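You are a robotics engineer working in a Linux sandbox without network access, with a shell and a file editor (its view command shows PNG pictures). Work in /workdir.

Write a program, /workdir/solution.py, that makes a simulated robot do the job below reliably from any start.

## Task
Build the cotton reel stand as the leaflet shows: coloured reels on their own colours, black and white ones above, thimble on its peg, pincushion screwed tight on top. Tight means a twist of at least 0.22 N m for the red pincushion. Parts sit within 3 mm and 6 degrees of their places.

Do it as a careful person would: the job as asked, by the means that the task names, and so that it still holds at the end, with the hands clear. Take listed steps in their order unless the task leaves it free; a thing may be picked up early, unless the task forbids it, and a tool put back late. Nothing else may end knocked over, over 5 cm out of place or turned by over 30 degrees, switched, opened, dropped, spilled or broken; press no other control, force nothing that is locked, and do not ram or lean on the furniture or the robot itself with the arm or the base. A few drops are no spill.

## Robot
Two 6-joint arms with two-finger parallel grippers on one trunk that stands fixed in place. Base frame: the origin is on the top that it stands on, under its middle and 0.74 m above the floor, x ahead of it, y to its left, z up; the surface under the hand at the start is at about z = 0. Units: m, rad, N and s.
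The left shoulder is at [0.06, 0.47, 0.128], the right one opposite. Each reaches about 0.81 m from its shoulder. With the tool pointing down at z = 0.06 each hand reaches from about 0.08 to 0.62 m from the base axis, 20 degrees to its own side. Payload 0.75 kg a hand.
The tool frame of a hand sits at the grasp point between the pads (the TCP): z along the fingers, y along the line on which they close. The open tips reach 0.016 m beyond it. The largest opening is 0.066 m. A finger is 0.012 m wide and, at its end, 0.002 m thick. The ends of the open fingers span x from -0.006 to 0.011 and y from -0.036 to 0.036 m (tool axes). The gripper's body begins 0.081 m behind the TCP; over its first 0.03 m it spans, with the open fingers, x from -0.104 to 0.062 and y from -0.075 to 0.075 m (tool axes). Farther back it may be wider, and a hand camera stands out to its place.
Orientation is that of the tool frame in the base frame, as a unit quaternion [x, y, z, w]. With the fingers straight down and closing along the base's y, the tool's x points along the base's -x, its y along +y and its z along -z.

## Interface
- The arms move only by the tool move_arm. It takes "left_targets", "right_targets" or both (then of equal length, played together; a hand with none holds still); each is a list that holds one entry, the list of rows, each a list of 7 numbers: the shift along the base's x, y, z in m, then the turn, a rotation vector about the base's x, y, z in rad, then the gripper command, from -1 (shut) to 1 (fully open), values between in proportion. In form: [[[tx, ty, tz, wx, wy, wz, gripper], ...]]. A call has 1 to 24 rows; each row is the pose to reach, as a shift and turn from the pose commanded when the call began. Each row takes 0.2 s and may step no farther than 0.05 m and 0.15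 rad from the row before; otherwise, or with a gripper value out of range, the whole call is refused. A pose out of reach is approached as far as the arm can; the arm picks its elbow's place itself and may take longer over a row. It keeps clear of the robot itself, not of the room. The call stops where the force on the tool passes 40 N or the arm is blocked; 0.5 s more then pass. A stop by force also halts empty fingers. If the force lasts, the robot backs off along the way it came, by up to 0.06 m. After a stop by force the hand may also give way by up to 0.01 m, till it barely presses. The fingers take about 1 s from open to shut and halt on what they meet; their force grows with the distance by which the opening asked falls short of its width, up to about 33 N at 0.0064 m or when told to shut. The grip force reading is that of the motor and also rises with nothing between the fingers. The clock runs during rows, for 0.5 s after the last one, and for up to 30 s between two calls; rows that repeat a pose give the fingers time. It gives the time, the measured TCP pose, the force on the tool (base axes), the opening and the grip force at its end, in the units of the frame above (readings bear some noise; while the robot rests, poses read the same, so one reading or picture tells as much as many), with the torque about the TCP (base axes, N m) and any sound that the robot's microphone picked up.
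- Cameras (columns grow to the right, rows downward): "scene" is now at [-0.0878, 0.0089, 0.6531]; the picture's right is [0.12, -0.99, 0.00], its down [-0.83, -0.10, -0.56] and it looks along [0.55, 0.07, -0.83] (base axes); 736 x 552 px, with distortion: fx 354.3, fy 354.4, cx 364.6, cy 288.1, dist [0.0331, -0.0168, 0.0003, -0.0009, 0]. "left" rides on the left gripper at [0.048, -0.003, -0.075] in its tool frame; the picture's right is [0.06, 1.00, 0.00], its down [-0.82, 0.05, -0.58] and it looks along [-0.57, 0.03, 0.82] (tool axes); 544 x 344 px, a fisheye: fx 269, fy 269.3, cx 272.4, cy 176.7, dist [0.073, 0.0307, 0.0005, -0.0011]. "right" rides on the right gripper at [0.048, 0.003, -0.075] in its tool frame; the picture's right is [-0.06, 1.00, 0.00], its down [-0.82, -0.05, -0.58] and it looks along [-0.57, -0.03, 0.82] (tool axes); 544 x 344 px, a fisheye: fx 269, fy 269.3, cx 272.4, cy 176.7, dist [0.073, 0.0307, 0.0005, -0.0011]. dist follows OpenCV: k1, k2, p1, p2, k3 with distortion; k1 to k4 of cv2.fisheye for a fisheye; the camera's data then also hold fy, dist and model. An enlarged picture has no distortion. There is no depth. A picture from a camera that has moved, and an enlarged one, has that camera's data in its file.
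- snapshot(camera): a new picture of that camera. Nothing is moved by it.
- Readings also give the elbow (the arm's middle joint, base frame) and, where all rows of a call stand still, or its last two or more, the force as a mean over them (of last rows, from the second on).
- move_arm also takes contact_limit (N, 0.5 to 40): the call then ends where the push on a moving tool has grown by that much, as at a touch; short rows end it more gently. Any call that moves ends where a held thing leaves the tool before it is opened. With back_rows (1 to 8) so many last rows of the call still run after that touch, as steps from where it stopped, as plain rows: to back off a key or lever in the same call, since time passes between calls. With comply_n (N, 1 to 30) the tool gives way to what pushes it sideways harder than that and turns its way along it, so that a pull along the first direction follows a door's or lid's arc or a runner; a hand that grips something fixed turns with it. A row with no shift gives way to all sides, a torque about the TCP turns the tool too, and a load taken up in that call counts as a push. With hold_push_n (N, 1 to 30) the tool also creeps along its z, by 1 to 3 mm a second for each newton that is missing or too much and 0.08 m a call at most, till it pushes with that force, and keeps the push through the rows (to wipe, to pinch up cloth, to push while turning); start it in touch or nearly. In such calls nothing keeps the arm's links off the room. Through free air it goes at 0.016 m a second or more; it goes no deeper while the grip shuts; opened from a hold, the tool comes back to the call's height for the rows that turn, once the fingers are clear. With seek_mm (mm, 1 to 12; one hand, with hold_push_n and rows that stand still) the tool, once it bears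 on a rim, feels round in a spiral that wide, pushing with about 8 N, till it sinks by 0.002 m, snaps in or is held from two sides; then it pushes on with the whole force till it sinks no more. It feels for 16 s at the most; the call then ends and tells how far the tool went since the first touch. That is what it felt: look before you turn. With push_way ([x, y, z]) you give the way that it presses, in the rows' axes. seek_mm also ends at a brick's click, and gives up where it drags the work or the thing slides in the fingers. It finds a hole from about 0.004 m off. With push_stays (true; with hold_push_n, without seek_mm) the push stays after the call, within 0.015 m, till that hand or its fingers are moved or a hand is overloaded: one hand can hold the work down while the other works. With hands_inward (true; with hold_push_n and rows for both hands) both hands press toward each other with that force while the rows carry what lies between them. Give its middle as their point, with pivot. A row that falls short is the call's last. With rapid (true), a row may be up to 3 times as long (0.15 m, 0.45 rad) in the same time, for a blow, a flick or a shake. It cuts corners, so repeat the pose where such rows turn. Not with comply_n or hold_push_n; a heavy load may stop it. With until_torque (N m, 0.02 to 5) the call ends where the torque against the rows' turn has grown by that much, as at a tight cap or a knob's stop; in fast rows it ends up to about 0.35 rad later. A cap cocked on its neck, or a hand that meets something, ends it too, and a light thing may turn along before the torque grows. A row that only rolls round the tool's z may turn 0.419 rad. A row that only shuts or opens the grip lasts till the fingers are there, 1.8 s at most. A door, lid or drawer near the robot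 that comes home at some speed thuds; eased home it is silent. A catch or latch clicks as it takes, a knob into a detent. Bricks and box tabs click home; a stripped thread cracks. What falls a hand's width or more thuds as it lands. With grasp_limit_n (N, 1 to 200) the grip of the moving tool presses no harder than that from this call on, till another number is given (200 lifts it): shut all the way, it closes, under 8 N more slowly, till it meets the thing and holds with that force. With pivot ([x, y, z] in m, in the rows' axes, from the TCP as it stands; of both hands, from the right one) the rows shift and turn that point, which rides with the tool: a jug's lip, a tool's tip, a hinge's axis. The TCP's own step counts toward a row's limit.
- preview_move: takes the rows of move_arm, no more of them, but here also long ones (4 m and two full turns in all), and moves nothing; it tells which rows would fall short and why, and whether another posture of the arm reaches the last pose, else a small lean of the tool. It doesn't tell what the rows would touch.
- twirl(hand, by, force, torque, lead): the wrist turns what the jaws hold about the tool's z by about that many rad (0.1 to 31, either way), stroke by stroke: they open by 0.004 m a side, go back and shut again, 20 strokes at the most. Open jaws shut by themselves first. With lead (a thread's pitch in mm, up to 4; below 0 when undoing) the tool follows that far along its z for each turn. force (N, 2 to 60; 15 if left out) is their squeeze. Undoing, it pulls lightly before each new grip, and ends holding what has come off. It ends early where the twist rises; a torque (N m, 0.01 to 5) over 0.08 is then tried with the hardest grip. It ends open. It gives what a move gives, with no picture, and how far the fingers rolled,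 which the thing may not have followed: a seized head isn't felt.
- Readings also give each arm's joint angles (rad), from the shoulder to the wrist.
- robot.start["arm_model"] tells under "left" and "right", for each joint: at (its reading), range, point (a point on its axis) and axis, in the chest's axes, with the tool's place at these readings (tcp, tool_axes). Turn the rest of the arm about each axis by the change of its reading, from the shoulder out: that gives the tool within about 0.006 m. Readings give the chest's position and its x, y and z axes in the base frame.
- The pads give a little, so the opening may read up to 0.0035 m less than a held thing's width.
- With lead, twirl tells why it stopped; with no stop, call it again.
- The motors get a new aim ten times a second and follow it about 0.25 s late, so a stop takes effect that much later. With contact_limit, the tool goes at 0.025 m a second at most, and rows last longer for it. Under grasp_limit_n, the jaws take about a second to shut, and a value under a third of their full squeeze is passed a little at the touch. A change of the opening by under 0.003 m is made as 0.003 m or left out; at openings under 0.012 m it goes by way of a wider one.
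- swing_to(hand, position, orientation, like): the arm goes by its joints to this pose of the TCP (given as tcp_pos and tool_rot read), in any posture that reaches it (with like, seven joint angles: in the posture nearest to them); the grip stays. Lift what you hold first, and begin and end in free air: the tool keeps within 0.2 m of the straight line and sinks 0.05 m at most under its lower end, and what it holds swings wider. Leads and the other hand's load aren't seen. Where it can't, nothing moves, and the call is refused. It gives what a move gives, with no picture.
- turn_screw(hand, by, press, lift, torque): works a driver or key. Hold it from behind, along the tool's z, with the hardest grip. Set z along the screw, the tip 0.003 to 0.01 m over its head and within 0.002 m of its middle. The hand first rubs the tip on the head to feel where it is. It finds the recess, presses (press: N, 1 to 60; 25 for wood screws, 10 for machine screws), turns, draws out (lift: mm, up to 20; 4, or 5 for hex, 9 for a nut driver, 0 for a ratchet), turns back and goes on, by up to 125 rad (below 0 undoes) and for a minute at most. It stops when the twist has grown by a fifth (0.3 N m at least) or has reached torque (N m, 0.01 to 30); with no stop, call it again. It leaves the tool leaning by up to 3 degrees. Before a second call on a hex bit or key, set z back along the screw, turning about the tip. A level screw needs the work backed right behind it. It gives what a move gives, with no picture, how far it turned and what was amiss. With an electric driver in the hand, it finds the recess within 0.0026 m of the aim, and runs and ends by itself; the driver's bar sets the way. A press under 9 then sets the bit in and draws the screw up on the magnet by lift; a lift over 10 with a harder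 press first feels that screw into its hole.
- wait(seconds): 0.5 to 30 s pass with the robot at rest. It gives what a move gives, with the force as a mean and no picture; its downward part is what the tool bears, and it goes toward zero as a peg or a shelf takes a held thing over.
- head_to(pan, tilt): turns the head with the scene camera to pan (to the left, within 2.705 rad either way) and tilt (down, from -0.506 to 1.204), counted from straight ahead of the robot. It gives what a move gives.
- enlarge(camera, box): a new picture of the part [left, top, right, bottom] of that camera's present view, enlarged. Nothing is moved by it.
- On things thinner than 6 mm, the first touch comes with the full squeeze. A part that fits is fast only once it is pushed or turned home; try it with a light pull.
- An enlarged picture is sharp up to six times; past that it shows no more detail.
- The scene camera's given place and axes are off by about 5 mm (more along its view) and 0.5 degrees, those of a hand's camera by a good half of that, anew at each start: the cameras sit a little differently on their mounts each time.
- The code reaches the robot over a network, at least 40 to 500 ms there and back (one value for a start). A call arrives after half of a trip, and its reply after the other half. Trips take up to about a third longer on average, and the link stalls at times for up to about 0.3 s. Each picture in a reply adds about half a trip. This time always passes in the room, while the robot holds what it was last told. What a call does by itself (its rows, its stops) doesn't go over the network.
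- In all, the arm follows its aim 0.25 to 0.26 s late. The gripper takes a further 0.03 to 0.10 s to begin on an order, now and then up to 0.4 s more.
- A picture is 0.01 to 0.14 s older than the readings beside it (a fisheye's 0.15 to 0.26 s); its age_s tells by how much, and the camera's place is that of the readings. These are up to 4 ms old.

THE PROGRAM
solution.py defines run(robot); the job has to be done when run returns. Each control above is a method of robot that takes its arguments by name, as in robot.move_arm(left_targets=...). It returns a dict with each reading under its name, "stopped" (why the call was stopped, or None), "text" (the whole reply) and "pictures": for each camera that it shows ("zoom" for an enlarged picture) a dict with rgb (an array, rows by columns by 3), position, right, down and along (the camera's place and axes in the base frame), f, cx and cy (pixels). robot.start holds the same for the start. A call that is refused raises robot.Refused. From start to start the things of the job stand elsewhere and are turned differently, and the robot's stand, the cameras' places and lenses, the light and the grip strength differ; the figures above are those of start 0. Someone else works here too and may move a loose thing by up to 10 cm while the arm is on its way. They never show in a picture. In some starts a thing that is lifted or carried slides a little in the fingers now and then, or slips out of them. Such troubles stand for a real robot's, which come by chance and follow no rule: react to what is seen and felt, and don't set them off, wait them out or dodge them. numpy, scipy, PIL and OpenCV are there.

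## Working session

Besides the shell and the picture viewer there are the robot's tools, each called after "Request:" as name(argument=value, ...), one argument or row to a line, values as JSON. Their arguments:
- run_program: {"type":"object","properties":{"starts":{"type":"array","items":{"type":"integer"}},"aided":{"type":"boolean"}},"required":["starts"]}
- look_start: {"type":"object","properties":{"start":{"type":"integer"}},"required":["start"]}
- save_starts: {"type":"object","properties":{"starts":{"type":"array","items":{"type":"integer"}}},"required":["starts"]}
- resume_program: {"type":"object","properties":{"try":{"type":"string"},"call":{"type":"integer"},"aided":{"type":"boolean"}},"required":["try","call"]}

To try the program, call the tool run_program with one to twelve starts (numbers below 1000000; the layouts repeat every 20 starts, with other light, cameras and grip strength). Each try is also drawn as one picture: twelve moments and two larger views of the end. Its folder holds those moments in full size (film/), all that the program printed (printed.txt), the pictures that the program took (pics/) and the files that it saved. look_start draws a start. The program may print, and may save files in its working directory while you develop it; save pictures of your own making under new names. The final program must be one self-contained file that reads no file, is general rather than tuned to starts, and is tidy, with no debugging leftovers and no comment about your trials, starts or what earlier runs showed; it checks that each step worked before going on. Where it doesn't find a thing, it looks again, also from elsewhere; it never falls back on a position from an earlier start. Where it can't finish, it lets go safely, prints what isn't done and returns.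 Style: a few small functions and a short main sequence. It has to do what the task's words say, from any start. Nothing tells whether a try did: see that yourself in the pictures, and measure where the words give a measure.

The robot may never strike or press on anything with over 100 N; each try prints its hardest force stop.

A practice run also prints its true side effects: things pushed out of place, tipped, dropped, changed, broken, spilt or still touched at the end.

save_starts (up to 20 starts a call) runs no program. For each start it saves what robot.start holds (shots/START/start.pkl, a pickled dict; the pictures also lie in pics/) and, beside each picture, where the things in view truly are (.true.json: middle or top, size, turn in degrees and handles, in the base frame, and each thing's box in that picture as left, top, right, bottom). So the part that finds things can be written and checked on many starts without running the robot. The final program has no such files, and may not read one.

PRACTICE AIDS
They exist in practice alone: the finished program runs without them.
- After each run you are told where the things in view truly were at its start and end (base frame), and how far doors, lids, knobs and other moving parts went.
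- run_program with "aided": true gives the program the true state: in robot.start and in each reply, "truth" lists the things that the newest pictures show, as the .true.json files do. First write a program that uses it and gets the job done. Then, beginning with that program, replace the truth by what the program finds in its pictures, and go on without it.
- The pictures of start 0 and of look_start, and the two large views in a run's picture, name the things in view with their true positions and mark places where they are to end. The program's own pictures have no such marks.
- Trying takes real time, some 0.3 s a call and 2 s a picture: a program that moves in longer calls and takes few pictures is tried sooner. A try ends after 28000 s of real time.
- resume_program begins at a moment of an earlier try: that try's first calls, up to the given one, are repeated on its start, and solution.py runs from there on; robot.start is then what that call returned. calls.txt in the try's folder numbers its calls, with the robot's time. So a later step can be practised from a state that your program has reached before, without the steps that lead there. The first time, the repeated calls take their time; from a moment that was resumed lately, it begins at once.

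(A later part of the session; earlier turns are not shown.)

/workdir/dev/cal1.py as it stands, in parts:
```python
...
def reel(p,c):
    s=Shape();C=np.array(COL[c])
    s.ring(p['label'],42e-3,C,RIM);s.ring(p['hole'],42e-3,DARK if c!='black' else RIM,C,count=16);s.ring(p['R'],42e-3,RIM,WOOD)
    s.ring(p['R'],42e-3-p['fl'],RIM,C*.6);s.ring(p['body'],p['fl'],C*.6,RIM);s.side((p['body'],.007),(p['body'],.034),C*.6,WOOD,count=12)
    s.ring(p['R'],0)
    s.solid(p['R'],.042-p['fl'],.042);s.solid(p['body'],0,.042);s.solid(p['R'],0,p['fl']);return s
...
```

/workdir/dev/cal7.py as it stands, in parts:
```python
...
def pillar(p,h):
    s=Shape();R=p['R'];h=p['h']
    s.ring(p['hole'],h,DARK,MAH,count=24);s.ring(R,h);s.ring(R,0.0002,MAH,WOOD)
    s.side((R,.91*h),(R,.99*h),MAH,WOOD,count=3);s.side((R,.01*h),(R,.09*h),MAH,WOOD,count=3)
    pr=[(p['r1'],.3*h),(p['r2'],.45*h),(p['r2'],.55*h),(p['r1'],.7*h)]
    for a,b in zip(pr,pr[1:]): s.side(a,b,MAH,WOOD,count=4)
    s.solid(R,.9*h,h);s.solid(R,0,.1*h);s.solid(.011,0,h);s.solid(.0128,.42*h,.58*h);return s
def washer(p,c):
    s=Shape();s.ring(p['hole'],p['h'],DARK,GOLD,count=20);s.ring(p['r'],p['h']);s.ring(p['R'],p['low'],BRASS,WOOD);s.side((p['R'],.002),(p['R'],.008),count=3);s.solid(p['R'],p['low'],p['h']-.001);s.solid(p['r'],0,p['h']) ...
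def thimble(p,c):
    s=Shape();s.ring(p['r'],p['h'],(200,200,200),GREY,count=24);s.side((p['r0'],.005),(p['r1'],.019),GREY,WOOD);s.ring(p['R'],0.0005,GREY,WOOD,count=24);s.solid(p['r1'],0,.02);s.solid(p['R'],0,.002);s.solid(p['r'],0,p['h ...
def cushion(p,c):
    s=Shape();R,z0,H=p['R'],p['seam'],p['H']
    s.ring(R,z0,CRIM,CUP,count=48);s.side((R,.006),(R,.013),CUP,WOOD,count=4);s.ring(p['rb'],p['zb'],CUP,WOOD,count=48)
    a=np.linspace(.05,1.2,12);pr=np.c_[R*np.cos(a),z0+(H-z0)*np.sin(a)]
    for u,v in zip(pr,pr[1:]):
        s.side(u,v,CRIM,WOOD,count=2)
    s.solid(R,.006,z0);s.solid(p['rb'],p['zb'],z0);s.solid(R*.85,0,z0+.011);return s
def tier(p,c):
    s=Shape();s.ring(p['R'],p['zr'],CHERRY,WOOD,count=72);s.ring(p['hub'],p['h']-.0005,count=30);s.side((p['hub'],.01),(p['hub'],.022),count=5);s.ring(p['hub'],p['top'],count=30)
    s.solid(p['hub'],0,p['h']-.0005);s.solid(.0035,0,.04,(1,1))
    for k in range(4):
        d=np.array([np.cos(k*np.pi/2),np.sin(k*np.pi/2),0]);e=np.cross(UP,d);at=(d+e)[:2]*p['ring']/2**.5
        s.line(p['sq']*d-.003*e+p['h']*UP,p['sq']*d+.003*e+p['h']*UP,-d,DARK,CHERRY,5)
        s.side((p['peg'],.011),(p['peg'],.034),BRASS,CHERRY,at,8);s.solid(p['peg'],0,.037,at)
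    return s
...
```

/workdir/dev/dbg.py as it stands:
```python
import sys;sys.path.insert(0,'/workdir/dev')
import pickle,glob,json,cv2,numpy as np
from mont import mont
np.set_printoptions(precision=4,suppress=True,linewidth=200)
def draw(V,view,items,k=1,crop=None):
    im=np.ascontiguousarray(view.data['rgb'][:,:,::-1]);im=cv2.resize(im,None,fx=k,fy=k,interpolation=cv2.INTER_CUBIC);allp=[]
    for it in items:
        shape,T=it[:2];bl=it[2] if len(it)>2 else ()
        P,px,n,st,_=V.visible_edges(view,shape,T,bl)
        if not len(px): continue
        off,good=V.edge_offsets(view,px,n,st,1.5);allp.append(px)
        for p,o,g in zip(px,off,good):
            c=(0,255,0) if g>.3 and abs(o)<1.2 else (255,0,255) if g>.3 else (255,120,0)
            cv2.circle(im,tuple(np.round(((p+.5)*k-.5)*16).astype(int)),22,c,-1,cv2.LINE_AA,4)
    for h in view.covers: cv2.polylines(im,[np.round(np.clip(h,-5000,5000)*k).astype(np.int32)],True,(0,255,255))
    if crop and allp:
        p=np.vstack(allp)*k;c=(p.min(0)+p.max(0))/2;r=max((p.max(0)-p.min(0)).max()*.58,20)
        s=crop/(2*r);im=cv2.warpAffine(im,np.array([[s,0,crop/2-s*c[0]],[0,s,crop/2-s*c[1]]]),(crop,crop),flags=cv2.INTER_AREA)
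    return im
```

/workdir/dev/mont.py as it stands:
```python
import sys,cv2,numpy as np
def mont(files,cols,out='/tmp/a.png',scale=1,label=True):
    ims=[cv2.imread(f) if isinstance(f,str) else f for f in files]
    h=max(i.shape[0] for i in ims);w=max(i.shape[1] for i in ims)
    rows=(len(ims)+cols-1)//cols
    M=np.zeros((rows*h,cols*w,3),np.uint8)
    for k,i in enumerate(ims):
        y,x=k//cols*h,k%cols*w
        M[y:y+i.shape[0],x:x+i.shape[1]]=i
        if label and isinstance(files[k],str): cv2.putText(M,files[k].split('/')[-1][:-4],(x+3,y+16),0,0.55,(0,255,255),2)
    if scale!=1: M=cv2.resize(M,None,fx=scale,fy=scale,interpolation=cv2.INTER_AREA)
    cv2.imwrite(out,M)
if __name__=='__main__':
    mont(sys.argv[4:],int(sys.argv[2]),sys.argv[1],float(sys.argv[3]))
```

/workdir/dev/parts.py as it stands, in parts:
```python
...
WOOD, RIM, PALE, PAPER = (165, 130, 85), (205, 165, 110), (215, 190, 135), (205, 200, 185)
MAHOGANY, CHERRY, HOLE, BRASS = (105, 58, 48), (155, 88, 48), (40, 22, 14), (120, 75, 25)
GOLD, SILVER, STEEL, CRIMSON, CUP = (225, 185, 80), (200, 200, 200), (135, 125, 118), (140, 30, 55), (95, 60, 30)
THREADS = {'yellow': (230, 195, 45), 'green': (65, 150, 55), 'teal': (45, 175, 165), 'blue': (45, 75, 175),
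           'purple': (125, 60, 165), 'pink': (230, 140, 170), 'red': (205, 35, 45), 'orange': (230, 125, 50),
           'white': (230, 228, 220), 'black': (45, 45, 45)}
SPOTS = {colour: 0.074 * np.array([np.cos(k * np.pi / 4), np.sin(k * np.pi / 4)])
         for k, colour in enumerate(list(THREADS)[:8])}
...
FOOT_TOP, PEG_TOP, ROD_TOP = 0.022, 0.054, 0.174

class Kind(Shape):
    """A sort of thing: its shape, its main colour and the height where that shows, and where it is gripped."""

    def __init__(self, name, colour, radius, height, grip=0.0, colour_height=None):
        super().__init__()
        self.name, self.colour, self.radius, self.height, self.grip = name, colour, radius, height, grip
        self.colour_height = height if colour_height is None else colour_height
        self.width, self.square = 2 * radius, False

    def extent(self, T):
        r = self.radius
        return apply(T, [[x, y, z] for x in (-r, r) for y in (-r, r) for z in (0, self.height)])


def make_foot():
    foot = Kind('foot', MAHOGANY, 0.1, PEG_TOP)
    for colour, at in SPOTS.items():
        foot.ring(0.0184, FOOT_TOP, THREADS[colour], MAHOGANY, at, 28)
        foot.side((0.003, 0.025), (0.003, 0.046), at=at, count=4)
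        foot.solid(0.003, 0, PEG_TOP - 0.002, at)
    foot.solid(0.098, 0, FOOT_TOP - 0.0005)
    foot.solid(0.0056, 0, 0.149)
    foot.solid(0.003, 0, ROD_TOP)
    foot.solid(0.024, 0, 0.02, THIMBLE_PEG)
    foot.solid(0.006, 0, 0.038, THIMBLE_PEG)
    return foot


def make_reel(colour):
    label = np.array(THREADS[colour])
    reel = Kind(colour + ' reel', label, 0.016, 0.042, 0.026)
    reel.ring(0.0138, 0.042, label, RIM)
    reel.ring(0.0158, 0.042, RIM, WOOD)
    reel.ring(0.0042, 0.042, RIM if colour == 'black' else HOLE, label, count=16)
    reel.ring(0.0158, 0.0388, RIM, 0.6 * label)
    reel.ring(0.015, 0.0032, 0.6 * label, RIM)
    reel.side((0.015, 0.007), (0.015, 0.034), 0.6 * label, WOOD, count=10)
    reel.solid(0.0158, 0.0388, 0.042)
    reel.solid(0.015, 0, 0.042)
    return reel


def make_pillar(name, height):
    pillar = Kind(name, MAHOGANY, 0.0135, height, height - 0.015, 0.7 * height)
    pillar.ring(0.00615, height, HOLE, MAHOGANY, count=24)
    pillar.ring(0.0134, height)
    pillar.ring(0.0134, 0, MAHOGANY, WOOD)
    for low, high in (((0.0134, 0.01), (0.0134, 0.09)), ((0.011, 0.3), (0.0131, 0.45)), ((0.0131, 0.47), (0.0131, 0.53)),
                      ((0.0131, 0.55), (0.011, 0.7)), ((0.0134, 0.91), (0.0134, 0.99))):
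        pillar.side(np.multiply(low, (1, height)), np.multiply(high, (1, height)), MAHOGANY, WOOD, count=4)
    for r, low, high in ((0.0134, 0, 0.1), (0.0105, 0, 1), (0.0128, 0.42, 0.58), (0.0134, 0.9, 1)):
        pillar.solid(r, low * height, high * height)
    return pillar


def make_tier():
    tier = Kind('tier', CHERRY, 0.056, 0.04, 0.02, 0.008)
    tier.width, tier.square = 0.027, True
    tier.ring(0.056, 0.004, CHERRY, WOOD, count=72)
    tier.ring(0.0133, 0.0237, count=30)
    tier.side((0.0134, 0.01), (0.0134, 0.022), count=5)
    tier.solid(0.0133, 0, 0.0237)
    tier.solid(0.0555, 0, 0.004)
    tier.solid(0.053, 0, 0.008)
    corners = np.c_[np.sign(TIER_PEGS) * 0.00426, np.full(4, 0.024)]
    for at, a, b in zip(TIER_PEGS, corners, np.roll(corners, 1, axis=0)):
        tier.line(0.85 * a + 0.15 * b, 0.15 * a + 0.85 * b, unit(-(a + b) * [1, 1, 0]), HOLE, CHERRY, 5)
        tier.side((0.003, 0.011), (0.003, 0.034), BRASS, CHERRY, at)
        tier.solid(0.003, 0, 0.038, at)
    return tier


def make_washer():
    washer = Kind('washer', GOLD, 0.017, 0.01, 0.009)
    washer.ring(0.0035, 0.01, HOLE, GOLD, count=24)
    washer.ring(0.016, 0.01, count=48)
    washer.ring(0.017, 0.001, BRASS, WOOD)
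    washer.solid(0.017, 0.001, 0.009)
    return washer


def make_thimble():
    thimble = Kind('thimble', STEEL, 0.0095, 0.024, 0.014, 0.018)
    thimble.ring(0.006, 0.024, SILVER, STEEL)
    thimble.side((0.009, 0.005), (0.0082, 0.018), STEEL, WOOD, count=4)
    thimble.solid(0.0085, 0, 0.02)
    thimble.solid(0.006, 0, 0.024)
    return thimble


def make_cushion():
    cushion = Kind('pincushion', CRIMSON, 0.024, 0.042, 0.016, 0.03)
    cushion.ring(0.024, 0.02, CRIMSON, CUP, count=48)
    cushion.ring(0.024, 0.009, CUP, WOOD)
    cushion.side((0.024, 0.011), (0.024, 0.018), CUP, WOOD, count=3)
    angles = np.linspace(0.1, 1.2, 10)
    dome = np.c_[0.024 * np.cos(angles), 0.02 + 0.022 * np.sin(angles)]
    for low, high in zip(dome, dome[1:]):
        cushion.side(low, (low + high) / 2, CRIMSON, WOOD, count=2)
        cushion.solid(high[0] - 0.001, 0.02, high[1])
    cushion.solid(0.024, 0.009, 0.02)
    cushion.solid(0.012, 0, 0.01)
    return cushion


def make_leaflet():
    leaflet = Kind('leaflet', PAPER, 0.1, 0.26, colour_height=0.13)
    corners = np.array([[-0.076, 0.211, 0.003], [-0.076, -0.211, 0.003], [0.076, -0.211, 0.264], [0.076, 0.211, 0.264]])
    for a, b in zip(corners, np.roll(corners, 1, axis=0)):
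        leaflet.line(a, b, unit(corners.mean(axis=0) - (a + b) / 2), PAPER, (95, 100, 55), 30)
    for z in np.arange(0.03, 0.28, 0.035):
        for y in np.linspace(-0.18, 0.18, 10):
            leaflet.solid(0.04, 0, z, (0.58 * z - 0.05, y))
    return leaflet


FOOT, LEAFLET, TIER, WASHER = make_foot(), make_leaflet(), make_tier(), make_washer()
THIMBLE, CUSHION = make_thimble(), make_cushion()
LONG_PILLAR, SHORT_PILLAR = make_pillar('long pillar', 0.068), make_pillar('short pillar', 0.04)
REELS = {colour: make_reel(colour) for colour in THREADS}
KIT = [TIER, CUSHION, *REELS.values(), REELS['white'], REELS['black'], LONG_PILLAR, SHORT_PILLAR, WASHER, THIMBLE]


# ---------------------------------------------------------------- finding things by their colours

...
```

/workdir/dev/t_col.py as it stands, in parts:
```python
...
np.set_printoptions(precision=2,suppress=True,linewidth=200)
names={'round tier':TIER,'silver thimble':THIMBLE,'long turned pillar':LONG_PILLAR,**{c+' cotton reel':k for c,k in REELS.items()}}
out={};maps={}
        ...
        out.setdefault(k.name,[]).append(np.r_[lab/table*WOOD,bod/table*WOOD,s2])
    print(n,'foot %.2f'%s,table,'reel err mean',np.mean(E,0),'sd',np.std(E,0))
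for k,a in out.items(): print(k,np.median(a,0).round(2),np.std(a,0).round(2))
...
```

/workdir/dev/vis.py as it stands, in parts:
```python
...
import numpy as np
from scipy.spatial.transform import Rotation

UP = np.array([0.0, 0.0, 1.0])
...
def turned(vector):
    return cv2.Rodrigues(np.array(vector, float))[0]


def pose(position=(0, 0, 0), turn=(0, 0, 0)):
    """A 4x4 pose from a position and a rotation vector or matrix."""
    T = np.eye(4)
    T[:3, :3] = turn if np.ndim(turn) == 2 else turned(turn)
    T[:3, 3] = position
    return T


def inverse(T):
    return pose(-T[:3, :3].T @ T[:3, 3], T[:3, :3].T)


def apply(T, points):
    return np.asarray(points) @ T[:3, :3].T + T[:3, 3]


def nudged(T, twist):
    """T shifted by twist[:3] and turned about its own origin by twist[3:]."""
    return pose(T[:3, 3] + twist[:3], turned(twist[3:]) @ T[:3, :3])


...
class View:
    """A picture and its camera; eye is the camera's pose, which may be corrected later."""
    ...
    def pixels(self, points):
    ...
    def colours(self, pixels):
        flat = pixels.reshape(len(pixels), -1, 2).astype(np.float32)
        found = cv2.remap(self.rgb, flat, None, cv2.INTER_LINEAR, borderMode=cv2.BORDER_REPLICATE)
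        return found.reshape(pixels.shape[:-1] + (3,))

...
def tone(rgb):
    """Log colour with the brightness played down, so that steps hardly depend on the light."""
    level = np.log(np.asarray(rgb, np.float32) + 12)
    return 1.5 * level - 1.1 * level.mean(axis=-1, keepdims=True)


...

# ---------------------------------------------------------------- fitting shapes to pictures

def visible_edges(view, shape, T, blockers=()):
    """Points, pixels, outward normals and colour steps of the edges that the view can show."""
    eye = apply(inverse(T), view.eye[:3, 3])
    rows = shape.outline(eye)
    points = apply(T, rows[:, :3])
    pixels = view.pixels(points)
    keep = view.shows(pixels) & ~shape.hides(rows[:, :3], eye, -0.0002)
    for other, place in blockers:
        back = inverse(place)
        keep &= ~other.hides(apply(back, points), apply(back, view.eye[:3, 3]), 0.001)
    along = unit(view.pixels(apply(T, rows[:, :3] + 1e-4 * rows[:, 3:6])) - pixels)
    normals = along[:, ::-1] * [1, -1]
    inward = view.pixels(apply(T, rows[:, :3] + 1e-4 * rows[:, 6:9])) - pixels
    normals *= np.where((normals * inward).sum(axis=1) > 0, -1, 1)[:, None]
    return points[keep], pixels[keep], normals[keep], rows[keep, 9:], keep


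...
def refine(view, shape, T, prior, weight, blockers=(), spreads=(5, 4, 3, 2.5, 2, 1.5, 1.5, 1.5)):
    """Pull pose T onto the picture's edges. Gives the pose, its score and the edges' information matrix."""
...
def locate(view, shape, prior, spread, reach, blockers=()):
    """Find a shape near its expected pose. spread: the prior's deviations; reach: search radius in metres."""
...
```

```bash
cd /workdir; python3 - <<'E'
s=open('dev/vis.py').read()
s=s.replace('''    for other, place in blockers:
        back = inverse(place)
        keep &= ~other.hides(apply(back, points), apply(back, view.eye[:3, 3]), 0.001)
''','''    for other in blockers:
        keep &= ~other.hides(points, view)
''')
s=s.replace('''# ---------------------------------------------------------------- fitting shapes to pictures
''','''class Thing:
    """A shape at a pose."""

    def __init__(self, kind, T):
        self.kind, self.pose = kind, T

    def hides(self, points, view):
        back = inverse(self.pose)
        return self.kind.hides(apply(back, points), apply(back, view.eye[:3, 3]), 0.001)


# ---------------------------------------------------------------- fitting shapes to pictures
''')
open('dev/vis.py','w').write(s)
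s=open('dev/parts.py').read()
s=s[:s.index('# ---------------------------------------------------------------- finding things by')].rstrip()+'\n'
a=s.index('THREADS = ');b=s.index('SPOTS = ')
s=s[:a]+'''THREADS = {'yellow': (223, 195, 60), 'green': (80, 155, 65), 'teal': (58, 180, 165), 'blue': (62, 87, 177),
           'purple': (140, 77, 166), 'pink': (224, 152, 170), 'red': (210, 55, 57), 'orange': (223, 130, 60),
           'white': (227, 222, 215), 'black': (60, 58, 56)}
'''+s[b:]
a=s.index('class Kind');b=s.index('def make_foot')
s=s[:a]+'''class Kind(Shape):
    """A sort of thing. face: radius and height of its clearest circle; grip: the height at which it is held."""

    def __init__(self, name, colour, radius, height, face=None, grip=0.0):
        super().__init__()
        self.name, self.colour, self.radius, self.height, self.face, self.grip = name, colour, radius, height, face, grip
        self.width, self.square, self.glossy = 2 * radius, False, True


'''+s[b:]
s=s.replace("Kind(colour + ' reel', label, 0.016, 0.042, 0.026)","Kind(colour + ' reel', label, 0.016, 0.042, (0.0138, 0.042), 0.028)\n    reel.glossy = False")
s=s.replace("Kind(name, MAHOGANY, 0.0135, height, height - 0.015, 0.7 * height)","Kind(name, MAHOGANY, 0.0135, height, (0.0062, height), height - 0.012)")
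s=s.replace("Kind('tier', CHERRY, 0.056, 0.04, 0.02, 0.008)","Kind('tier', CHERRY, 0.056, 0.04, (0.056, 0.004), 0.025)")
s=s.replace("Kind('washer', GOLD, 0.017, 0.01, 0.009)","Kind('washer', GOLD, 0.017, 0.01, (0.016, 0.01), 0.015)")
s=s.replace("Kind('thimble', STEEL, 0.0095, 0.024, 0.014, 0.018)","Kind('thimble', SILVER, 0.0095, 0.024, (0.006, 0.024), 0.018)")
s=s.replace("Kind('pincushion', CRIMSON, 0.024, 0.042, 0.016, 0.03)","Kind('pincushion', CRIMSON, 0.024, 0.042, (0.024, 0.024), 0.022)")
s=s.replace("Kind('leaflet', PAPER, 0.1, 0.26, colour_height=0.13)","Kind('leaflet', PAPER, 0.1, 0.26)")
s=s.replace("KIT = [TIER, CUSHION, *REELS.values(), REELS['white'], REELS['black'], LONG_PILLAR, SHORT_PILLAR, WASHER, THIMBLE]\n","")
open('dev/parts.py','w').write(s)
E
cat > dev/survey.py <<'E'
from parts import *


# ---------------------------------------------------------------- the table from above

MAP_STEP, MAP_CORNER, MAP_SIZE = 0.0008, np.array([0.8, 0.62]), (1550, 1130)


class Overview(View):
    """Enlargements of one camera, merged into the picture that it would take looking straight down."""

    def __init__(self, tiles):
        place = np.array(tiles[0]['position'])
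        cy, cx = (MAP_CORNER - place[:2]) / MAP_STEP
        picture = dict(position=place, right=[0, -1, 0], down=[-1, 0, 0], along=[0, 0, -1], f=place[2] / MAP_STEP,
                       cx=cx, cy=cy, rgb=np.zeros(MAP_SIZE[::-1] + (3,), np.uint8))
        corners = np.array([[0.2, -0.2, 0], [0.2, 0.2, 0], [0.5, 0.2, 0], [0.5, -0.2, 0]])
        goal = View(picture).pixels(corners).astype(np.float32)
        for tile in tiles:
            warp = cv2.getPerspectiveTransform(View(tile).pixels(corners).astype(np.float32), goal)
            cv2.warpPerspective(np.asarray(tile['rgb']), warp, MAP_SIZE, picture['rgb'], borderMode=cv2.BORDER_TRANSPARENT)
        super().__init__(picture)
        self.rgb *= WOOD / np.median(self.rgb[400:900:5, 300:1250:5], axis=(0, 1))
        self.tones = tone(self.rgb)
        gx, gy = (cv2.Sobel(self.tones, cv2.CV_32F, *order, scale=1 / 4) for order in ((1, 0), (0, 1)))
        xx, yy, xy = (gx * gx).sum(axis=2), (gy * gy).sum(axis=2), (gx * gy).sum(axis=2)
        self.grain = np.array([xx - yy, 2 * xy]) / (xx + yy + 0.06 ** 2)

    def point(self, pixels, height=0.0):
        """Where the rays through these pixels meet a level plane."""
        d, eye = self.data, self.eye[:3, 3]
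        rays = np.insert((np.asarray(pixels) + 0.5 - [d['cx'], d['cy']]) / d['f'], 2, 1, axis=-1) @ self.eye[:3, :3].T
        return eye + rays * (height - eye[2]) / rays[..., 2:]

    def in_pixels(self, length, height):
        return length * self.data['f'] / (self.eye[2, 3] - height)

    def circles(self, radius, height, count=40):
        """The middles of the clearest level circles of this size."""
        r = self.in_pixels(radius, height)
        y, x = np.mgrid[-int(r + 5):int(r + 6), -int(r + 5):int(r + 6)]
        ring, angle = np.exp(-0.5 * (np.hypot(x, y) - r) ** 2), 2 * np.arctan2(y, x)
        strength = sum(cv2.filter2D(grain, -1, ring * wave(angle)) for grain, wave in zip(self.grain, (np.cos, np.sin)))
        peaks = np.argwhere(strength == cv2.dilate(strength, np.ones((15, 15))))
        return self.point(peaks[np.argsort(-strength[tuple(peaks.T)])[:count], ::-1], height)

    def bare(self):
        """Where the picture shows only the table."""
        return np.linalg.norm(self.tones - tone(WOOD), axis=2) < 0.25


def colour_miss(view, kind, T):
    """How far the colour within the kind's face, at pose T, is from its own."""
    r, z = kind.face
    angle = np.arange(12) * np.pi / 6
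    spots = np.c_[np.cos(angle), np.sin(angle), 0 * angle] * (0.0098 if 'pillar' in kind.name else 0.65 * r) + z * UP
    return np.linalg.norm(tone(np.median(view.colours(view.pixels(apply(T, spots))), axis=0)) - tone(kind.colour))


def find_foot(view):
    """The foot, by its ring of coloured spots."""
    small = cv2.resize(view.tones, None, fx=0.25, fy=0.25, interpolation=cv2.INTER_AREA)
    likes = {colour: cv2.GaussianBlur(np.exp(-np.sum((small - tone(THREADS[colour])) ** 2, axis=2) / 0.15), (0, 0), 3)
             for colour in SPOTS}
    best, guess, scale = -1, None, view.in_pixels(0.25, FOOT_TOP)
    for angle in np.radians(np.arange(0, 360, 6)):
        total = sum(np.roll(likes[colour], np.round(scale * turned(UP * angle)[:2, :2] @ at).astype(int), (0, 1))
                    for colour, at in SPOTS.items())
        _, peak, _, pixel = cv2.minMaxLoc(total)
        if peak > best:
            best, guess = peak, pose(view.point(np.multiply(pixel, 4) + 1.5, FOOT_TOP) * [1, 1, 0], UP * angle)
    return locate(view, FOOT, guess, [0.01, 0.01, 0.01, 0.02, 0.02, 0.08], 0.012)


def find_leaflet(view):
    """The leaflet, by the near corners of the largest patch of paper."""
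    paper = ((view.rgb[..., 2] > 0.75 * view.rgb[..., 0]) & (view.rgb.min(axis=2) > 110)).astype(np.uint8)
    paper = cv2.morphologyEx(cv2.morphologyEx(paper, cv2.MORPH_CLOSE, np.ones((9, 9))), cv2.MORPH_OPEN, np.ones((51, 51)))
    _, labels, stats, _ = cv2.connectedComponentsWithStats(paper)
    if len(stats) < 2:
        return []
    points = view.point(np.argwhere(np.isin(labels, np.flatnonzero(stats[:, 4] > 4000)[1:]))[::20, ::-1])
    points = points[abs(points[:, 1] - np.median(points[:, 1])) < 0.3]
    left, right = (points[np.argmax(points @ [-1, side, 0])] for side in (1, -1))
    guess = pose((left + right) / 2, UP * np.arctan2(right[0] - left[0], left[1] - right[1]))
    return [Thing(LEAFLET, locate(view, LEAFLET, guess, [0.02, 0.02, 0.002, 0.005, 0.005, 0.08], 0.03)[0])]


def find_parts(view, kinds, known):
    """One thing for each of the kinds, as far as they stand free on the table."""
    found, circles = [], {face: view.circles(*face) for face in {kind.face for kind in kinds}}
    for kind in kinds:
        others, fits = known + found, []
        for middle in circles[kind.face]:
            guess = pose(middle * [1, 1, 0])
            miss = colour_miss(view, kind, guess) / (0.8 if kind.glossy else 0.25)
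            if miss > 2 or any(other.hides(middle[None], view)[0] for other in others):
                continue
            for yaw in np.radians(range(0, 90, 15 if kind.square else 90)):
                start = nudged(guess, [0, 0, 0, 0, 0, yaw])
                weight = np.diag(1 / np.square([0.005, 0.005, 0.001, 0.003, 0.003, 0.2]))
                T, score, _ = refine(view, kind, start, start, weight, others, (3, 2, 1.5, 1.5, 1.5))
                fits.append((score * np.exp(-0.3 * miss ** 2), T))
        score, T = max(fits, key=lambda fit: fit[0], default=(0, None))
        print(' ', kind.name, np.round(sorted([f[0] for f in fits])[::-1][:7 if kind.square else 3], 2), end='') # dev
        if score > 0.2:
            found.append(Thing(kind, T))
    return found
E
python3 - <<'E'
s=open('/workdir/dev/parts.py').read()
s=s.replace("[[-0.076, 0.211, 0.003], [-0.076, -0.211, 0.003], [0.076, -0.211, 0.264], [0.076, 0.211, 0.264]]","[[0, 0.211, 0.003], [0, -0.211, 0.003], [0.152, -0.211, 0.264], [0.152, 0.211, 0.264]]").replace("(0.58 * z - 0.05, y)","(0.58 * z + 0.03, y)").replace("PAPER, (95, 100, 55), 30)","PAPER, WOOD, 30)")
open('/workdir/dev/parts.py','w').write(s)
E
cat > dev/t_sur.py <<'E'
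from dbg import *
from survey import *
import time
np.set_printoptions(precision=2,suppress=True,linewidth=200)
names={'round tier':TIER,'silver thimble':THIMBLE,'long turned pillar':LONG_PILLAR,**{c+' cotton reel':k for c,k in REELS.items()}}
KIT = [TIER, CUSHION, *REELS.values(), REELS['white'], REELS['black'], LONG_PILLAR, SHORT_PILLAR, WASHER, THIMBLE]
import vis,io,contextlib,re
for n in map(int,sys.argv[1:]):
    st,pics,q=pickle.load(open(glob.glob(f'/workdir/runs/00[78]_start{n}/log.pkl')[0],'rb'));t0=time.time();v=Overview(pics[1:])
    tr=json.load(open(f'/workdir/shots/{n%20}/pics/000_scene.true.json'))['things']
    f=tr[0];y=np.radians(f['yaw']);F=pose(np.r_[np.array(f['centre'][:2])+.0195*np.array([-np.sin(y),np.cos(y)]),0],[0,0,y])
    T,s,I=find_foot(v);v.eye=F@inverse(T)@v.eye
    known=[Thing(FOOT,F)]+find_leaflet(v)
    b=io.StringIO()
    with contextlib.redirect_stdout(b): found=find_parts(v,KIT,known)
    print(n,'foot %.2f'%s,'%.1fs'%(time.time()-t0),len(found),re.sub(r' reel|0\.|[\[\]]','',b.getvalue()))
    for t in tr[1:]:
        d=min([np.linalg.norm(x.pose[:2,3]-t['centre'][:2]) for x in found if x.kind is names[t['name']]],default=9)
        if d>.005: print('   BAD',t['name'],d)
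    cv2.imwrite(f'/tmp/s{n}.png',draw(vis,v,[(x.kind,x.pose) for x in known+found]))
E
python3 dev/t_sur.py 0 1 2 3 4 5 6 7 8 9
```

```text
0 foot 0.80 3.5s 15   tier 56 56 29 26 26 23 06  pincushion 47 11 07  yellow 21 2  11  green 63  teal 69  blue 59  purple 62  pink 44 26 26  red   orange 57 11 09  white 51 47 21  black 6  white 47 21 16  black   long pillar 56 34 2   short pillar 54 27 2   washer 4  13  thimble 
   BAD red cotton reel 9
   BAD black cotton reel 0.2545075698043574
   BAD silver thimble 9
1 foot 0.84 4.1s 18   tier 54 54 2  18 17 16 15  pincushion 49 11 1   yellow 32 22 14  green 65 1   teal 62 15 1   blue 58 1   purple 65 1   pink 45 22 21  red 62  orange 62 12 08  white 6  58 12  black 61 6  16  white 58 12 09  black 6  09  long pillar 65 49 25  short pillar 71 14 13  washer 61 13  thimble 68
2 foot 0.81 4.0s 18   tier 44 44 24 22 18 17 09  pincushion 48 13 07  yellow 48 19 15  green 63  teal 57 07  blue 56  purple 6  pink 47 25 23  red 62 07 03  orange 61 09 04  white 6  59 13  black 66 6  08  white 59 13 09  black 6  08 06  long pillar 57 49 22  short pillar 63 12 12  washer 55 1   thimble 67 11
3 foot 0.86 4.3s 18   tier 46 46 3  21 21 2  09  pincushion 48 08 08  yellow 44 12 08  green 62 13  teal 57 08  blue 52  purple 63 14  pink 32 23 23  red 5  12  orange 34 12 11  white 52 5  14  black 61 61 14  white 5  14 1   black 61 14 11  long pillar 71 42 27  short pillar 67 12 12  washer 57 09  thimble 64 11
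4 foot 0.86 5.2s 16   tier 14 13 1  1  09 09 09  pincushion 52 22 12  yellow 22 17 05  green 66 1   teal 6  13 08  blue 6  purple 62  pink 48 27 27  red 65 11  orange 18 08 06  white 63 63 13  black 63 59 1   white 63 13 11  black 59 1  09  long pillar 65 48 22  short pillar 54 23 17  washer 62 22 12  thimble 62 57 39
   BAD orange cotton reel 9
   BAD yellow cotton reel 0.25629413985287924
   BAD round tier 9
5 foot 0.85 4.7s 18   tier 51 51 25 24 21 2  11  pincushion 51 15 1   yellow 45 2  13  green 64 09  teal 61 13 09  blue 56 07  purple 59 08  pink 44 2  19  red 54 07  orange 6  11 06  white 58 55 11  black 58 58 08  white 55 11 09  black 58 09 07  long pillar 61 34 25  short pillar 59 13 12  washer 54 14 11  thimble 67 08
6 foot 0.84 4.2s 18   tier 6  59 3  24 24 23 1   pincushion 52 09 07  yellow 55 23 08  green 6  09  teal 61 14 08  blue 59  purple 62 08  pink 42 22 2   red 65 09  orange 54 12 08  white 56 54 09  black 56 56 1   white 54 1  09  black 56 1  09  long pillar 65 41 24  short pillar 65 13 13  washer 54 13  thimble 69
7 foot 0.85 4.4s 18   tier 53 53 25 23 23 17 11  pincushion 48 08 07  yellow 34 21 07  green 63  teal 61 15 1   blue 6  09  purple 64 1   pink 46 22 22  red 6 1  orange 61 07 05  white 58 58 09  black 59 57 08  white 58 1  09  black 57 08  long pillar 63 38 24  short pillar 53 13 12  washer 55 13  thimble 68 09
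8 foot 0.86 3.9s 18   tier 44 44 22 21 18 18 09  pincushion 53 08 08  yellow 57 2  17  green 56 16  teal 65 16 15  blue 63 12  purple 63 13  pink 48 21 2   red 61 13  orange 61 1  06  white 59 57 14  black 62 61 15  white 57 14 13  black 61 15  long pillar 66 44 2   short pillar 66 12 12  washer 55 08  thimble 52
9 foot 0.84 4.3s 18   tier 47 47 21 2  19 18 1   pincushion 55 15 11  yellow 57 22 12  green 66 07  teal 64 15 07  blue 63 06  purple 64 06  pink 48 25 24  red 64 1   orange 6  white 56 56 09  black 63 59 08  white 56 09 08  black 59 08 07  long pillar 58 48 25  short pillar 65 14 14  washer 53  thimble 71
```

```bash
cd /workdir; python3 dev/mont.py /tmp/m.png 2 0.6 /tmp/s0.png /tmp/s4.png
```

```text
(no output)
```

View /tmp/m.png

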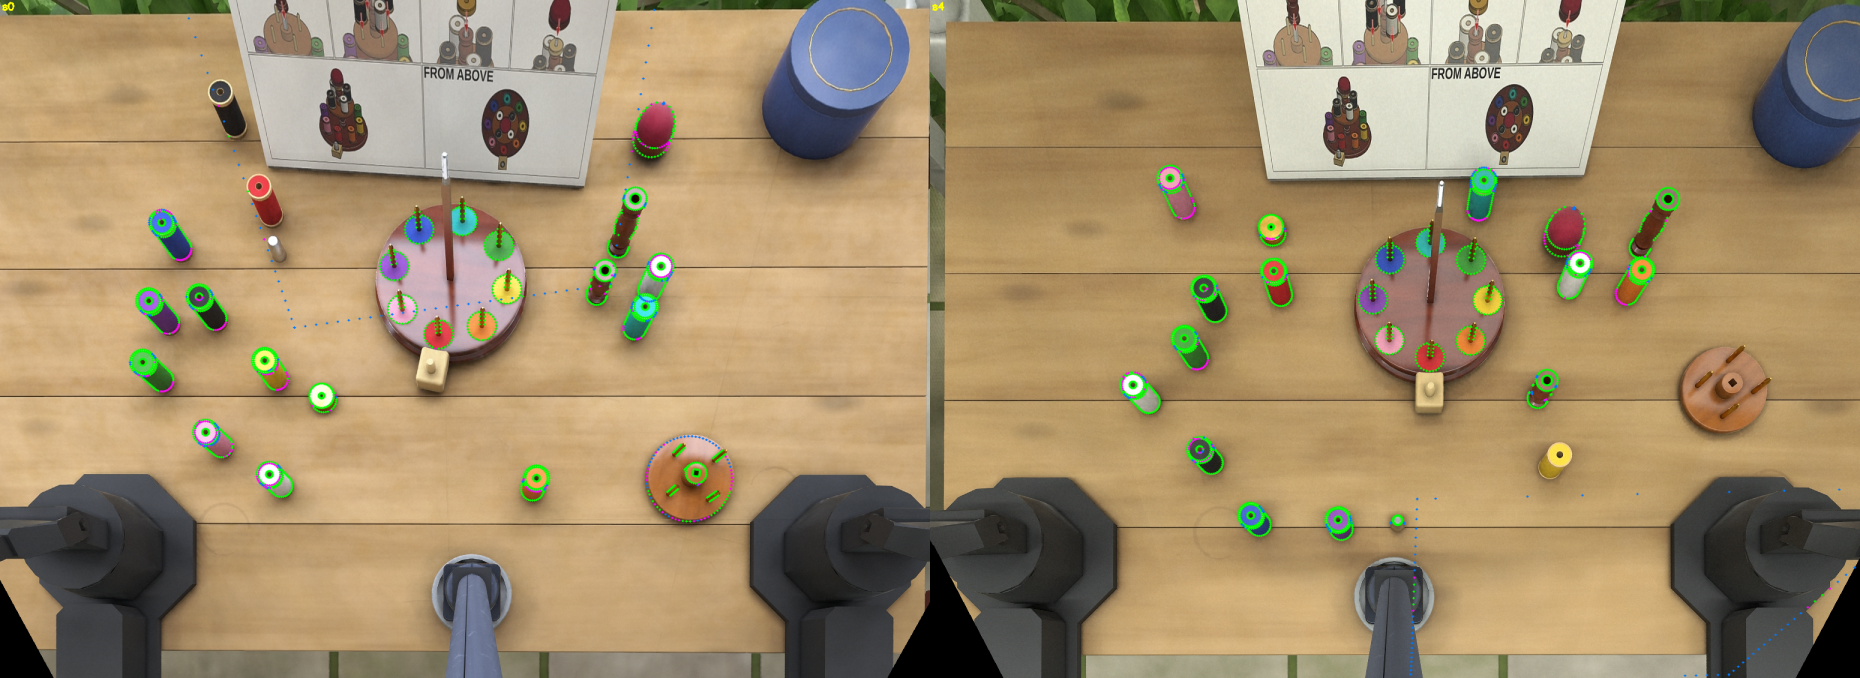

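```bash
cd /workdir; python3 - <<'E'
s=open('dev/survey.py').read()
a=s.index('def colour_miss');b=s.index('def find_foot')
s=s[:a]+'''def colour_miss(view, kind, T):
    """How far the colour that shows at pose T is from the kind's own; 1 is still usual."""
    seen = np.median(view.colours(view.pixels(apply(T, kind.patch))), axis=0)
    change = np.log((seen + 12) / (0.75 * np.array(kind.colour) + 12))
    return np.hypot(np.linalg.norm(change - change.mean()), max(abs(change.mean()) - 0.45, 0)) / kind.colour_spread


'''+s[b:]
a=s.index('def find_leaflet');b=s.index('def find_parts')
s=s[:a]+'''def find_leaflet(view):
    """The leaflet, by the near corners of a large patch of paper."""
    paper = ((view.rgb[..., 2] > 0.75 * view.rgb[..., 0]) & (view.rgb.min(axis=2) > 100)).astype(np.uint8)
    paper = cv2.morphologyEx(paper, cv2.MORPH_CLOSE, np.ones((9, 9)))
    cv2.fillPoly(paper, cv2.findContours(paper, cv2.RETR_EXTERNAL, cv2.CHAIN_APPROX_SIMPLE)[0], 1)
    paper = cv2.morphologyEx(paper, cv2.MORPH_OPEN, np.ones((55, 55)))
    fits = []
    for outline in cv2.findContours(paper, cv2.RETR_EXTERNAL, cv2.CHAIN_APPROX_SIMPLE)[0]:
        points = view.point(outline[:, 0])
        left, right = (points[np.argmax(points @ [-1, side, 0])] for side in (1, -1))
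        guess = pose((left + right) / 2, UP * np.arctan2(right[0] - left[0], left[1] - right[1]))
        fits.append(locate(view, LEAFLET, guess, [0.02, 0.02, 0.002, 0.005, 0.005, 0.08], 0.04))
    T, score, _ = max(fits, key=lambda fit: fit[1], default=(None, 0, None))
    print('leaflet %.2f' % score, end='') # dev
    return [Thing(LEAFLET, T)] if score > 0.25 else []


'''+s[b:]
s=s.replace("colour_miss(view, kind, guess) / (0.8 if kind.glossy else 0.25)","colour_miss(view, kind, guess)")
s=s.replace("fits.append((score * np.exp(-0.3 * miss ** 2), T))","fits.append((score * np.exp(-0.3 * miss ** 2), T, miss))").replace("score, T = max(fits, key=lambda fit: fit[0], default=(0, None))","score, T, miss = max(fits, key=lambda fit: fit[0], default=(0, None, 0))").replace("[:7 if kind.square else 3], 2), end","[:3], 2), 'm%.1f' % miss, end")
open('dev/survey.py','w').write(s)
s=open('dev/parts.py').read()
s=s.replace('''        self.width, self.square, self.glossy = 2 * radius, False, True
''','''        self.width, self.square = 2 * radius, False

    def coloured(self, r, z, spread):
        """Say where its colour shows best and how much that varies."""
        angle = np.arange(12) * np.pi / 6
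        self.patch, self.colour_spread = np.c_[r * np.cos(angle), r * np.sin(angle), np.full(12, z)], spread
''')
s=s.replace("    reel.glossy = False\n","    reel.coloured(0.008, 0.016, 0.25)\n")
s=s.replace("    pillar.ring(0.00615","    pillar.coloured(0.006, height / 3, 0.45)\n    pillar.ring(0.00615")
s=s.replace("    tier.ring(0.056","    tier.coloured(0.045, 0.008, 0.5)\n    tier.ring(0.056")
s=s.replace("    washer.ring(0.0035","    washer.coloured(0.01, 0.01, 0.7)\n    washer.ring(0.0035")
s=s.replace("    thimble.ring(0.006","    thimble.coloured(0.003, 0.024, 0.35)\n    thimble.ring(0.006")
s=s.replace("    cushion.ring(0.024, 0.02,","    cushion.coloured(0.012, 0.034, 0.3)\n    cushion.ring(0.024, 0.02,")
open('dev/parts.py','w').write(s)
E
python3 dev/t_sur.py 0 1 2 3 4 5 6 7 8 9
```

```text
leaflet 0.700 foot 0.80 6.1s 18   tier 56 56 29 m1  pincushion 46 12 06 m6  yellow 48 4  1  m7  green 57 m6  teal 61 m6  blue 44 m1.0  purple 54 m7  pink 41 36 36 m7  red 6  06 06 m4  orange 61 15 15 m3  white 48 45 16 m5  black 55 53 08 m6  white 45 16 14 m9  black 53 08 08 m6  long pillar 66 41 2  m5  short pillar 62 23 19 m5  washer 46 14 m7  thimble 67 07 m3
leaflet 0.741 foot 0.84 5.4s 18   tier 54 54 2  m1  pincushion 44 06 05 m8  yellow 41 35 19 m9  green 64 09 m4  teal 64 m4  blue 61 m3  purple 64 m4  pink 41 4  39 m6  red 59 1  1  m7  orange 53 22 15 m8  white 57 55 19 m4  black 61 58 09 m2  white 55 15 1  m5  black 58 08 08 m4  long pillar 58 49 24 m8  short pillar 64 08 06 m6  washer 61 17 m0  thimble 68 m1
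leaflet 0.702 foot 0.81 5.5s 18   tier 45 45 24 m8  pincushion 42 06 04 m8  yellow 46 42 1  m6  green 63 m3  teal 64 19 m4  blue 33 m1.5  purple 56 m6  pink 4  39 35 m8  red 63 1  1  m4  orange 58 19 16 m6  white 57 26 12 m3  black 64 57 21 m4  white 26 12 12 m1.4  black 57 21 11 m4  long pillar 61 48 21 m6  short pillar 61 12 08 m5  washer 56 12 m2  thimble 67 1  m0
   BAD pink cotton reel 0.2318266086320477
   BAD white cotton reel 0.23111451556500046
leaflet 0.713 foot 0.86 5.5s 18   tier 46 46 3  m1  pincushion 43 04 m7  yellow 42 36 11 m6  green 62 14 m2  teal 66 m1  blue 3 m1.6  purple 63 m3  pink 36 35 35 m8  red 59 08 06 m6  orange 54 17 13 m8  white 55 51 21 m3  black 63 5  11 m0  white 51 13 12 m3  black 5  11 1  m8  long pillar 66 42 27 m6  short pillar 64 12 06 m5  washer 62 12 m1  thimble 64 11 m1
leaflet 0.674 foot 0.86 5.4s 18   tier 4  4  13 m5  pincushion 48 02 02 m7  yellow 5  36 11 m5  green 66 m2  teal 63 m2  blue 27 m1.7  purple 51 15 m8  pink 46 42 42 m5  red 64 11 06 m5  orange 54 15 14 m8  white 61 6  16 m3  black 61 59 08 m4  white 6  16 12 m4  black 59 08 08 m2  long pillar 63 43 24 m7  short pillar 53 2  11 m7  washer 62 m1  thimble 66 09 m1
   BAD round tier 0.007323033320579604
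leaflet 0.725 foot 0.85 6.1s 18   tier 48 48 23 m5  pincushion 46 15 04 m7  yellow 42 37 12 m1.1  green 62 m3  teal 61 m4  blue 57 01 m2  purple 58 02 m3  pink 41 36 36 m6  red 53 1  06 m4  orange 22 19 18 m1.5  white 57 54 16 m4  black 56 55 09 m4  white 54 16 11 m4  black 55 09 09 m5  long pillar 62 38 22 m4  short pillar 57 11 06 m7  washer 54 17 14 m0  thimble 67 08 m1
   BAD orange cotton reel 0.5730316269029462
   BAD yellow cotton reel 0.571687685393806
leaflet 0.756 foot 0.84 5.2s 18   tier 6  59 3  m1  pincushion 48 01 m7  yellow 49 38 14 m7  green 51 m7  teal 46 m1.0  blue 28 m1.6  purple 4 m1.2  pink 4  38 36 m7  red 57 09 08 m7  orange 57 17 17 m6  white 54 52 13 m5  black 53 52 1  m5  white 52 13 12 m4  black 52 1  08 m5  long pillar 64 43 24 m4  short pillar 61 06 06 m6  washer 56 16 m4  thimble 69 m2
leaflet 0.747 foot 0.85 5.1s 18   tier 53 53 25 m2  pincushion 42 04 03 m8  yellow 37 31 09 m8  green 6 m4  teal 63 m3  blue 59 m5  purple 63 m4  pink 41 4  39 m6  red 59 08 07 m5  orange 44 16 14 m1.0  white 55 54 16 m5  black 59 54 08 m2  white 54 14 12 m5  black 54 08 07 m5  long pillar 63 42 18 m6  short pillar 53 11 05 m6  washer 56 16 m2  thimble 68 09 m1
leaflet 0.758 foot 0.86 4.7s 18   tier 44 44 22 m1  pincushion 49 05 03 m6  yellow 54 36 15 m5  green 61 09 03 m4  teal 65 m2  blue 39 m1.3  purple 56 15 m7  pink 46 4  39 m4  red 59 11 08 m5  orange 5  17 16 m9  white 59 57 29 m3  black 58 5  15 m5  white 57 29 16 m3  black 5  15 15 m9  long pillar 65 44 19 m4  short pillar 57 04 m7  washer 62 1  m0  thimble 53 m1
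leaflet 0.709 foot 0.84 5.2s 18   tier 47 47 21 m5  pincushion 5  15 08 m7  yellow 56 3  12 m3  green 63 15 m4  teal 51 m9  blue 57 m6  purple 41 m1.2  pink 42 4  4  m7  red 49 1  07 m9  orange 43 15 15 m1.1  white 54 53 13 m5  black 59 46 12 m5  white 53 13 1  m5  black 46 12 11 m9  long pillar 65 47 25 m4  short pillar 63 07 07 m5  washer 56 m4  thimble 7 m2
```

```bash
cd /workdir; python3 - <<'E'
s=open('dev/survey.py').read()
a=s.index('def colour_miss');b=s.index('def find_foot')
s=s[:a]+'''def colour_miss(view, kind, T):
    """How far the colour that shows at pose T is from the kind's own, in any likely light; 1 is still usual."""
    seen = np.median(view.colours(view.pixels(apply(T, kind.patch))), axis=0)
    light, glare = np.mgrid[0.7:1.45:0.1, 0:50:10].reshape(2, -1, 1)
    expected = np.minimum(light * kind.colour + glare - 8, view.ceiling)
    return np.linalg.norm(tone(expected) - tone(seen), axis=1).min() / kind.colour_spread


'''+s[b:]
s=s.replace('''        self.rgb *= WOOD / np.median(self.rgb[400:900:5, 300:1250:5], axis=(0, 1))
        self.tones = tone(self.rgb)
''','''        gain = WOOD / np.median(self.rgb[400:900:5, 300:1250:5], axis=(0, 1))
        self.rgb *= gain
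        self.tones, self.ceiling = tone(self.rgb), 255 * gain
''')
a=s.index('def find_parts')
s=s[:a]+'''def upright_fits(view, kind, middles, known):
    """Scores and poses of the kind standing under each of these circles."""
    weight = np.diag(1 / np.square([0.005, 0.005, 0.001, 0.003, 0.003, 0.2]))
    for middle in middles:
        miss = colour_miss(view, kind, pose(middle * [1, 1, 0]))
        if miss < 2 and not any(other.hides(middle[None], view)[0] for other in known):
            for yaw in np.radians(range(0, 90, 15 if kind.square else 90)):
                guess = pose(middle * [1, 1, 0], UP * yaw)
                T, score, _ = refine(view, kind, guess, guess, weight, known, (3, 2, 1.5, 1.5, 1.5))
                yield score * np.exp(-0.3 * miss ** 2), T


def find_parts(view, kinds, known):
    """One thing for each of the kinds, as far as they stand on the table; each spot is given out once."""
    circles = {face: view.circles(*face) for face in {kind.face for kind in kinds}}
    fits = {kind: list(upright_fits(view, kind, circles[kind.face], known)) for kind in set(kinds)}
    spots, scores, poses = [], np.zeros((len(kinds), 500)), {}
    for row, kind in enumerate(kinds):
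        for score, T in fits[kind]:
            spots.append(view.pixels(apply(T, UP * kind.face[1])))
            column = np.argmax(np.linalg.norm(np.array(spots) - spots[-1], axis=1) < 14) % 500
            if score > max(scores[row, column], 0.2):
                scores[row, column], poses[row, column] = score, T
    for r, c in zip(*linear_sum_assignment(-scores)): print(' ', kinds[r].name, np.round([scores[r, c], np.delete(scores[r], c).max()], 2), 'm%.1f' % colour_miss(view, kinds[r], poses.get((r, c), pose())), end='') # dev
    return [Thing(kinds[pair[0]], poses[pair]) for pair in zip(*linear_sum_assignment(-scores)) if pair in poses]
'''
open('dev/survey.py','w').write(s)
s=open('dev/parts.py').read()
s=s.replace("reel.coloured(0.008, 0.016, 0.25)","reel.coloured(0.009, 0.042, 0.2)").replace("pillar.coloured(0.006, height / 3, 0.45)","pillar.coloured(0.006, height / 3, 0.5)").replace("washer.coloured(0.01, 0.01, 0.7)","washer.coloured(0.01, 0.01, 0.5)")
open('dev/parts.py','w').write(s)
s=open('dev/vis.py').read()
s=s.replace("from scipy.spatial","from scipy.optimize import linear_sum_assignment\nfrom scipy.spatial")
open('dev/vis.py','w').write(s)
E
python3 dev/t_sur.py 0 1 2 3 4 5 6 7 8 9 | sed 's/  */ /g'
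```

```text
leaflet 0.700 foot 0.80 4.1s 18 tier 55 m2 pincushion 47 m5 yellow 55 25 m1 green 62 m1 teal 69 m0 blue 59 m1 purple 62 35 m2 pink 46 46 m2 red 64 m1 orange 62 54 m1 white 48 56 m0 black 61 59 m0 white 56 48 m0 black 59 61 m1 long pillar 65 41 m6 short pillar 61 47 m5 washer 53 48 m2 thimble 69 m0
leaflet 0.741 foot 0.84 3.7s 18 tier 54 2 m1 pincushion 45 m7 yellow 5 29 m2 green 66 m2 teal 67 m2 blue 62 m2 purple 66 m2 pink 46 5 m2 red 67 m3 orange 63 41 m3 white 58 6 m0 black 62 6 m1 white 6 58 m0 black 6 62 m1 long pillar 55 49 m8 short pillar 63 44 m7 washer 61 46 m1 thimble 68 m1
leaflet 0.702 foot 0.81 3.6s 18 tier 49 m4 pincushion 44 m7 yellow 49 22 m3 green 63 m3 teal 66 m3 blue 63 m3 purple 62 m3 pink 46 49 m3 red 62 m5 orange 62 31 m3 white 57 6 m1 black 6 66 m2 white 6 57 m0 black 66 6 m2 long pillar 54 48 m7 short pillar 61 48 m5 washer 57 48 m1 thimble 67 m0
leaflet 0.713 foot 0.86 3.6s 18 tier 46 m2 pincushion 46 m5 yellow 46 37 m4 green 62 m2 teal 65 m2 blue 65 m1 purple 64 26 m2 pink 44 43 m0 red 66 m2 orange 63 22 m2 white 56 53 m1 black 62 63 m0 white 53 56 m0 black 63 62 m0 long pillar 65 42 m6 short pillar 63 47 m5 washer 59 43 m3 thimble 64 m1
leaflet 0.674 foot 0.86 3.7s 18 tier 42 m1 pincushion 48 m6 yellow 54 23 m1 green 66 m2 teal 62 m3 blue 64 m2 purple 62 m2 pink 48 52 m3 red 67 m4 orange 65 28 m2 white 63 63 m0 black 63 59 m0 white 63 63 m0 black 59 63 m1 long pillar 61 43 m8 short pillar 51 45 m7 washer 62 43 m1 thimble 65 m2
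 BAD round tier 0.007323033320579604
leaflet 0.725 foot 0.85 3.6s 18 tier 51 m0 pincushion 47 m6 yellow 45 25 m3 green 64 m1 teal 63 m2 blue 57 m2 purple 59 m2 pink 44 35 m3 red 54 m3 orange 62 22 m1 white 59 56 m2 black 58 58 m1 white 56 59 m2 black 58 58 m1 long pillar 61 38 m5 short pillar 55 47 m8 washer 54 47 m1 thimble 66 m1
leaflet 0.756 foot 0.84 3.4s 18 tier 6 m1 pincushion 51 m5 yellow 56 32 m2 green 6 m2 teal 61 m1 blue 6 m2 purple 62 27 m1 pink 46 47 m2 red 66 m0 orange 62 31 m2 white 58 55 m0 black 57 56 m0 white 55 58 m0 black 56 57 m1 long pillar 64 42 m5 short pillar 6 49 m6 washer 59 45 m0 thimble 7 m0
leaflet 0.747 foot 0.85 3.5s 18 tier 53 m1 pincushion 45 m6 yellow 46 22 m1 green 63 m2 teal 64 m1 blue 64 m1 purple 64 m3 pink 46 48 m2 red 63 m3 orange 6 33 m1 white 58 58 m1 black 6 57 m1 white 58 58 m1 black 57 6 m1 long pillar 62 42 m7 short pillar 52 44 m7 washer 57 48 m1 thimble 67 m1
leaflet 0.758 foot 0.86 3.6s 18 tier 44 m1 pincushion 53 m3 yellow 58 m2 green 62 m3 teal 65 21 m1 blue 63 m1 purple 63 m2 pink 48 45 m1 red 62 m2 orange 62 24 m2 white 61 58 m1 black 63 63 m1 white 58 61 m1 black 63 63 m1 long pillar 64 44 m5 short pillar 56 52 m7 washer 58 42 m4 thimble 53 m1
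leaflet 0.709 foot 0.84 3.5s 18 tier 5 m2 pincushion 52 m5 yellow 57 22 m1 green 66 m3 teal 63 m2 blue 63 m1 purple 64 25 m1 pink 48 49 m1 red 65 m0 orange 6 3 m1 white 58 58 m0 black 59 64 m1 white 58 58 m0 black 64 59 m0 long pillar 65 48 m5 short pillar 63 49 m3 washer 58 42 m1 thimble 71 m0
```

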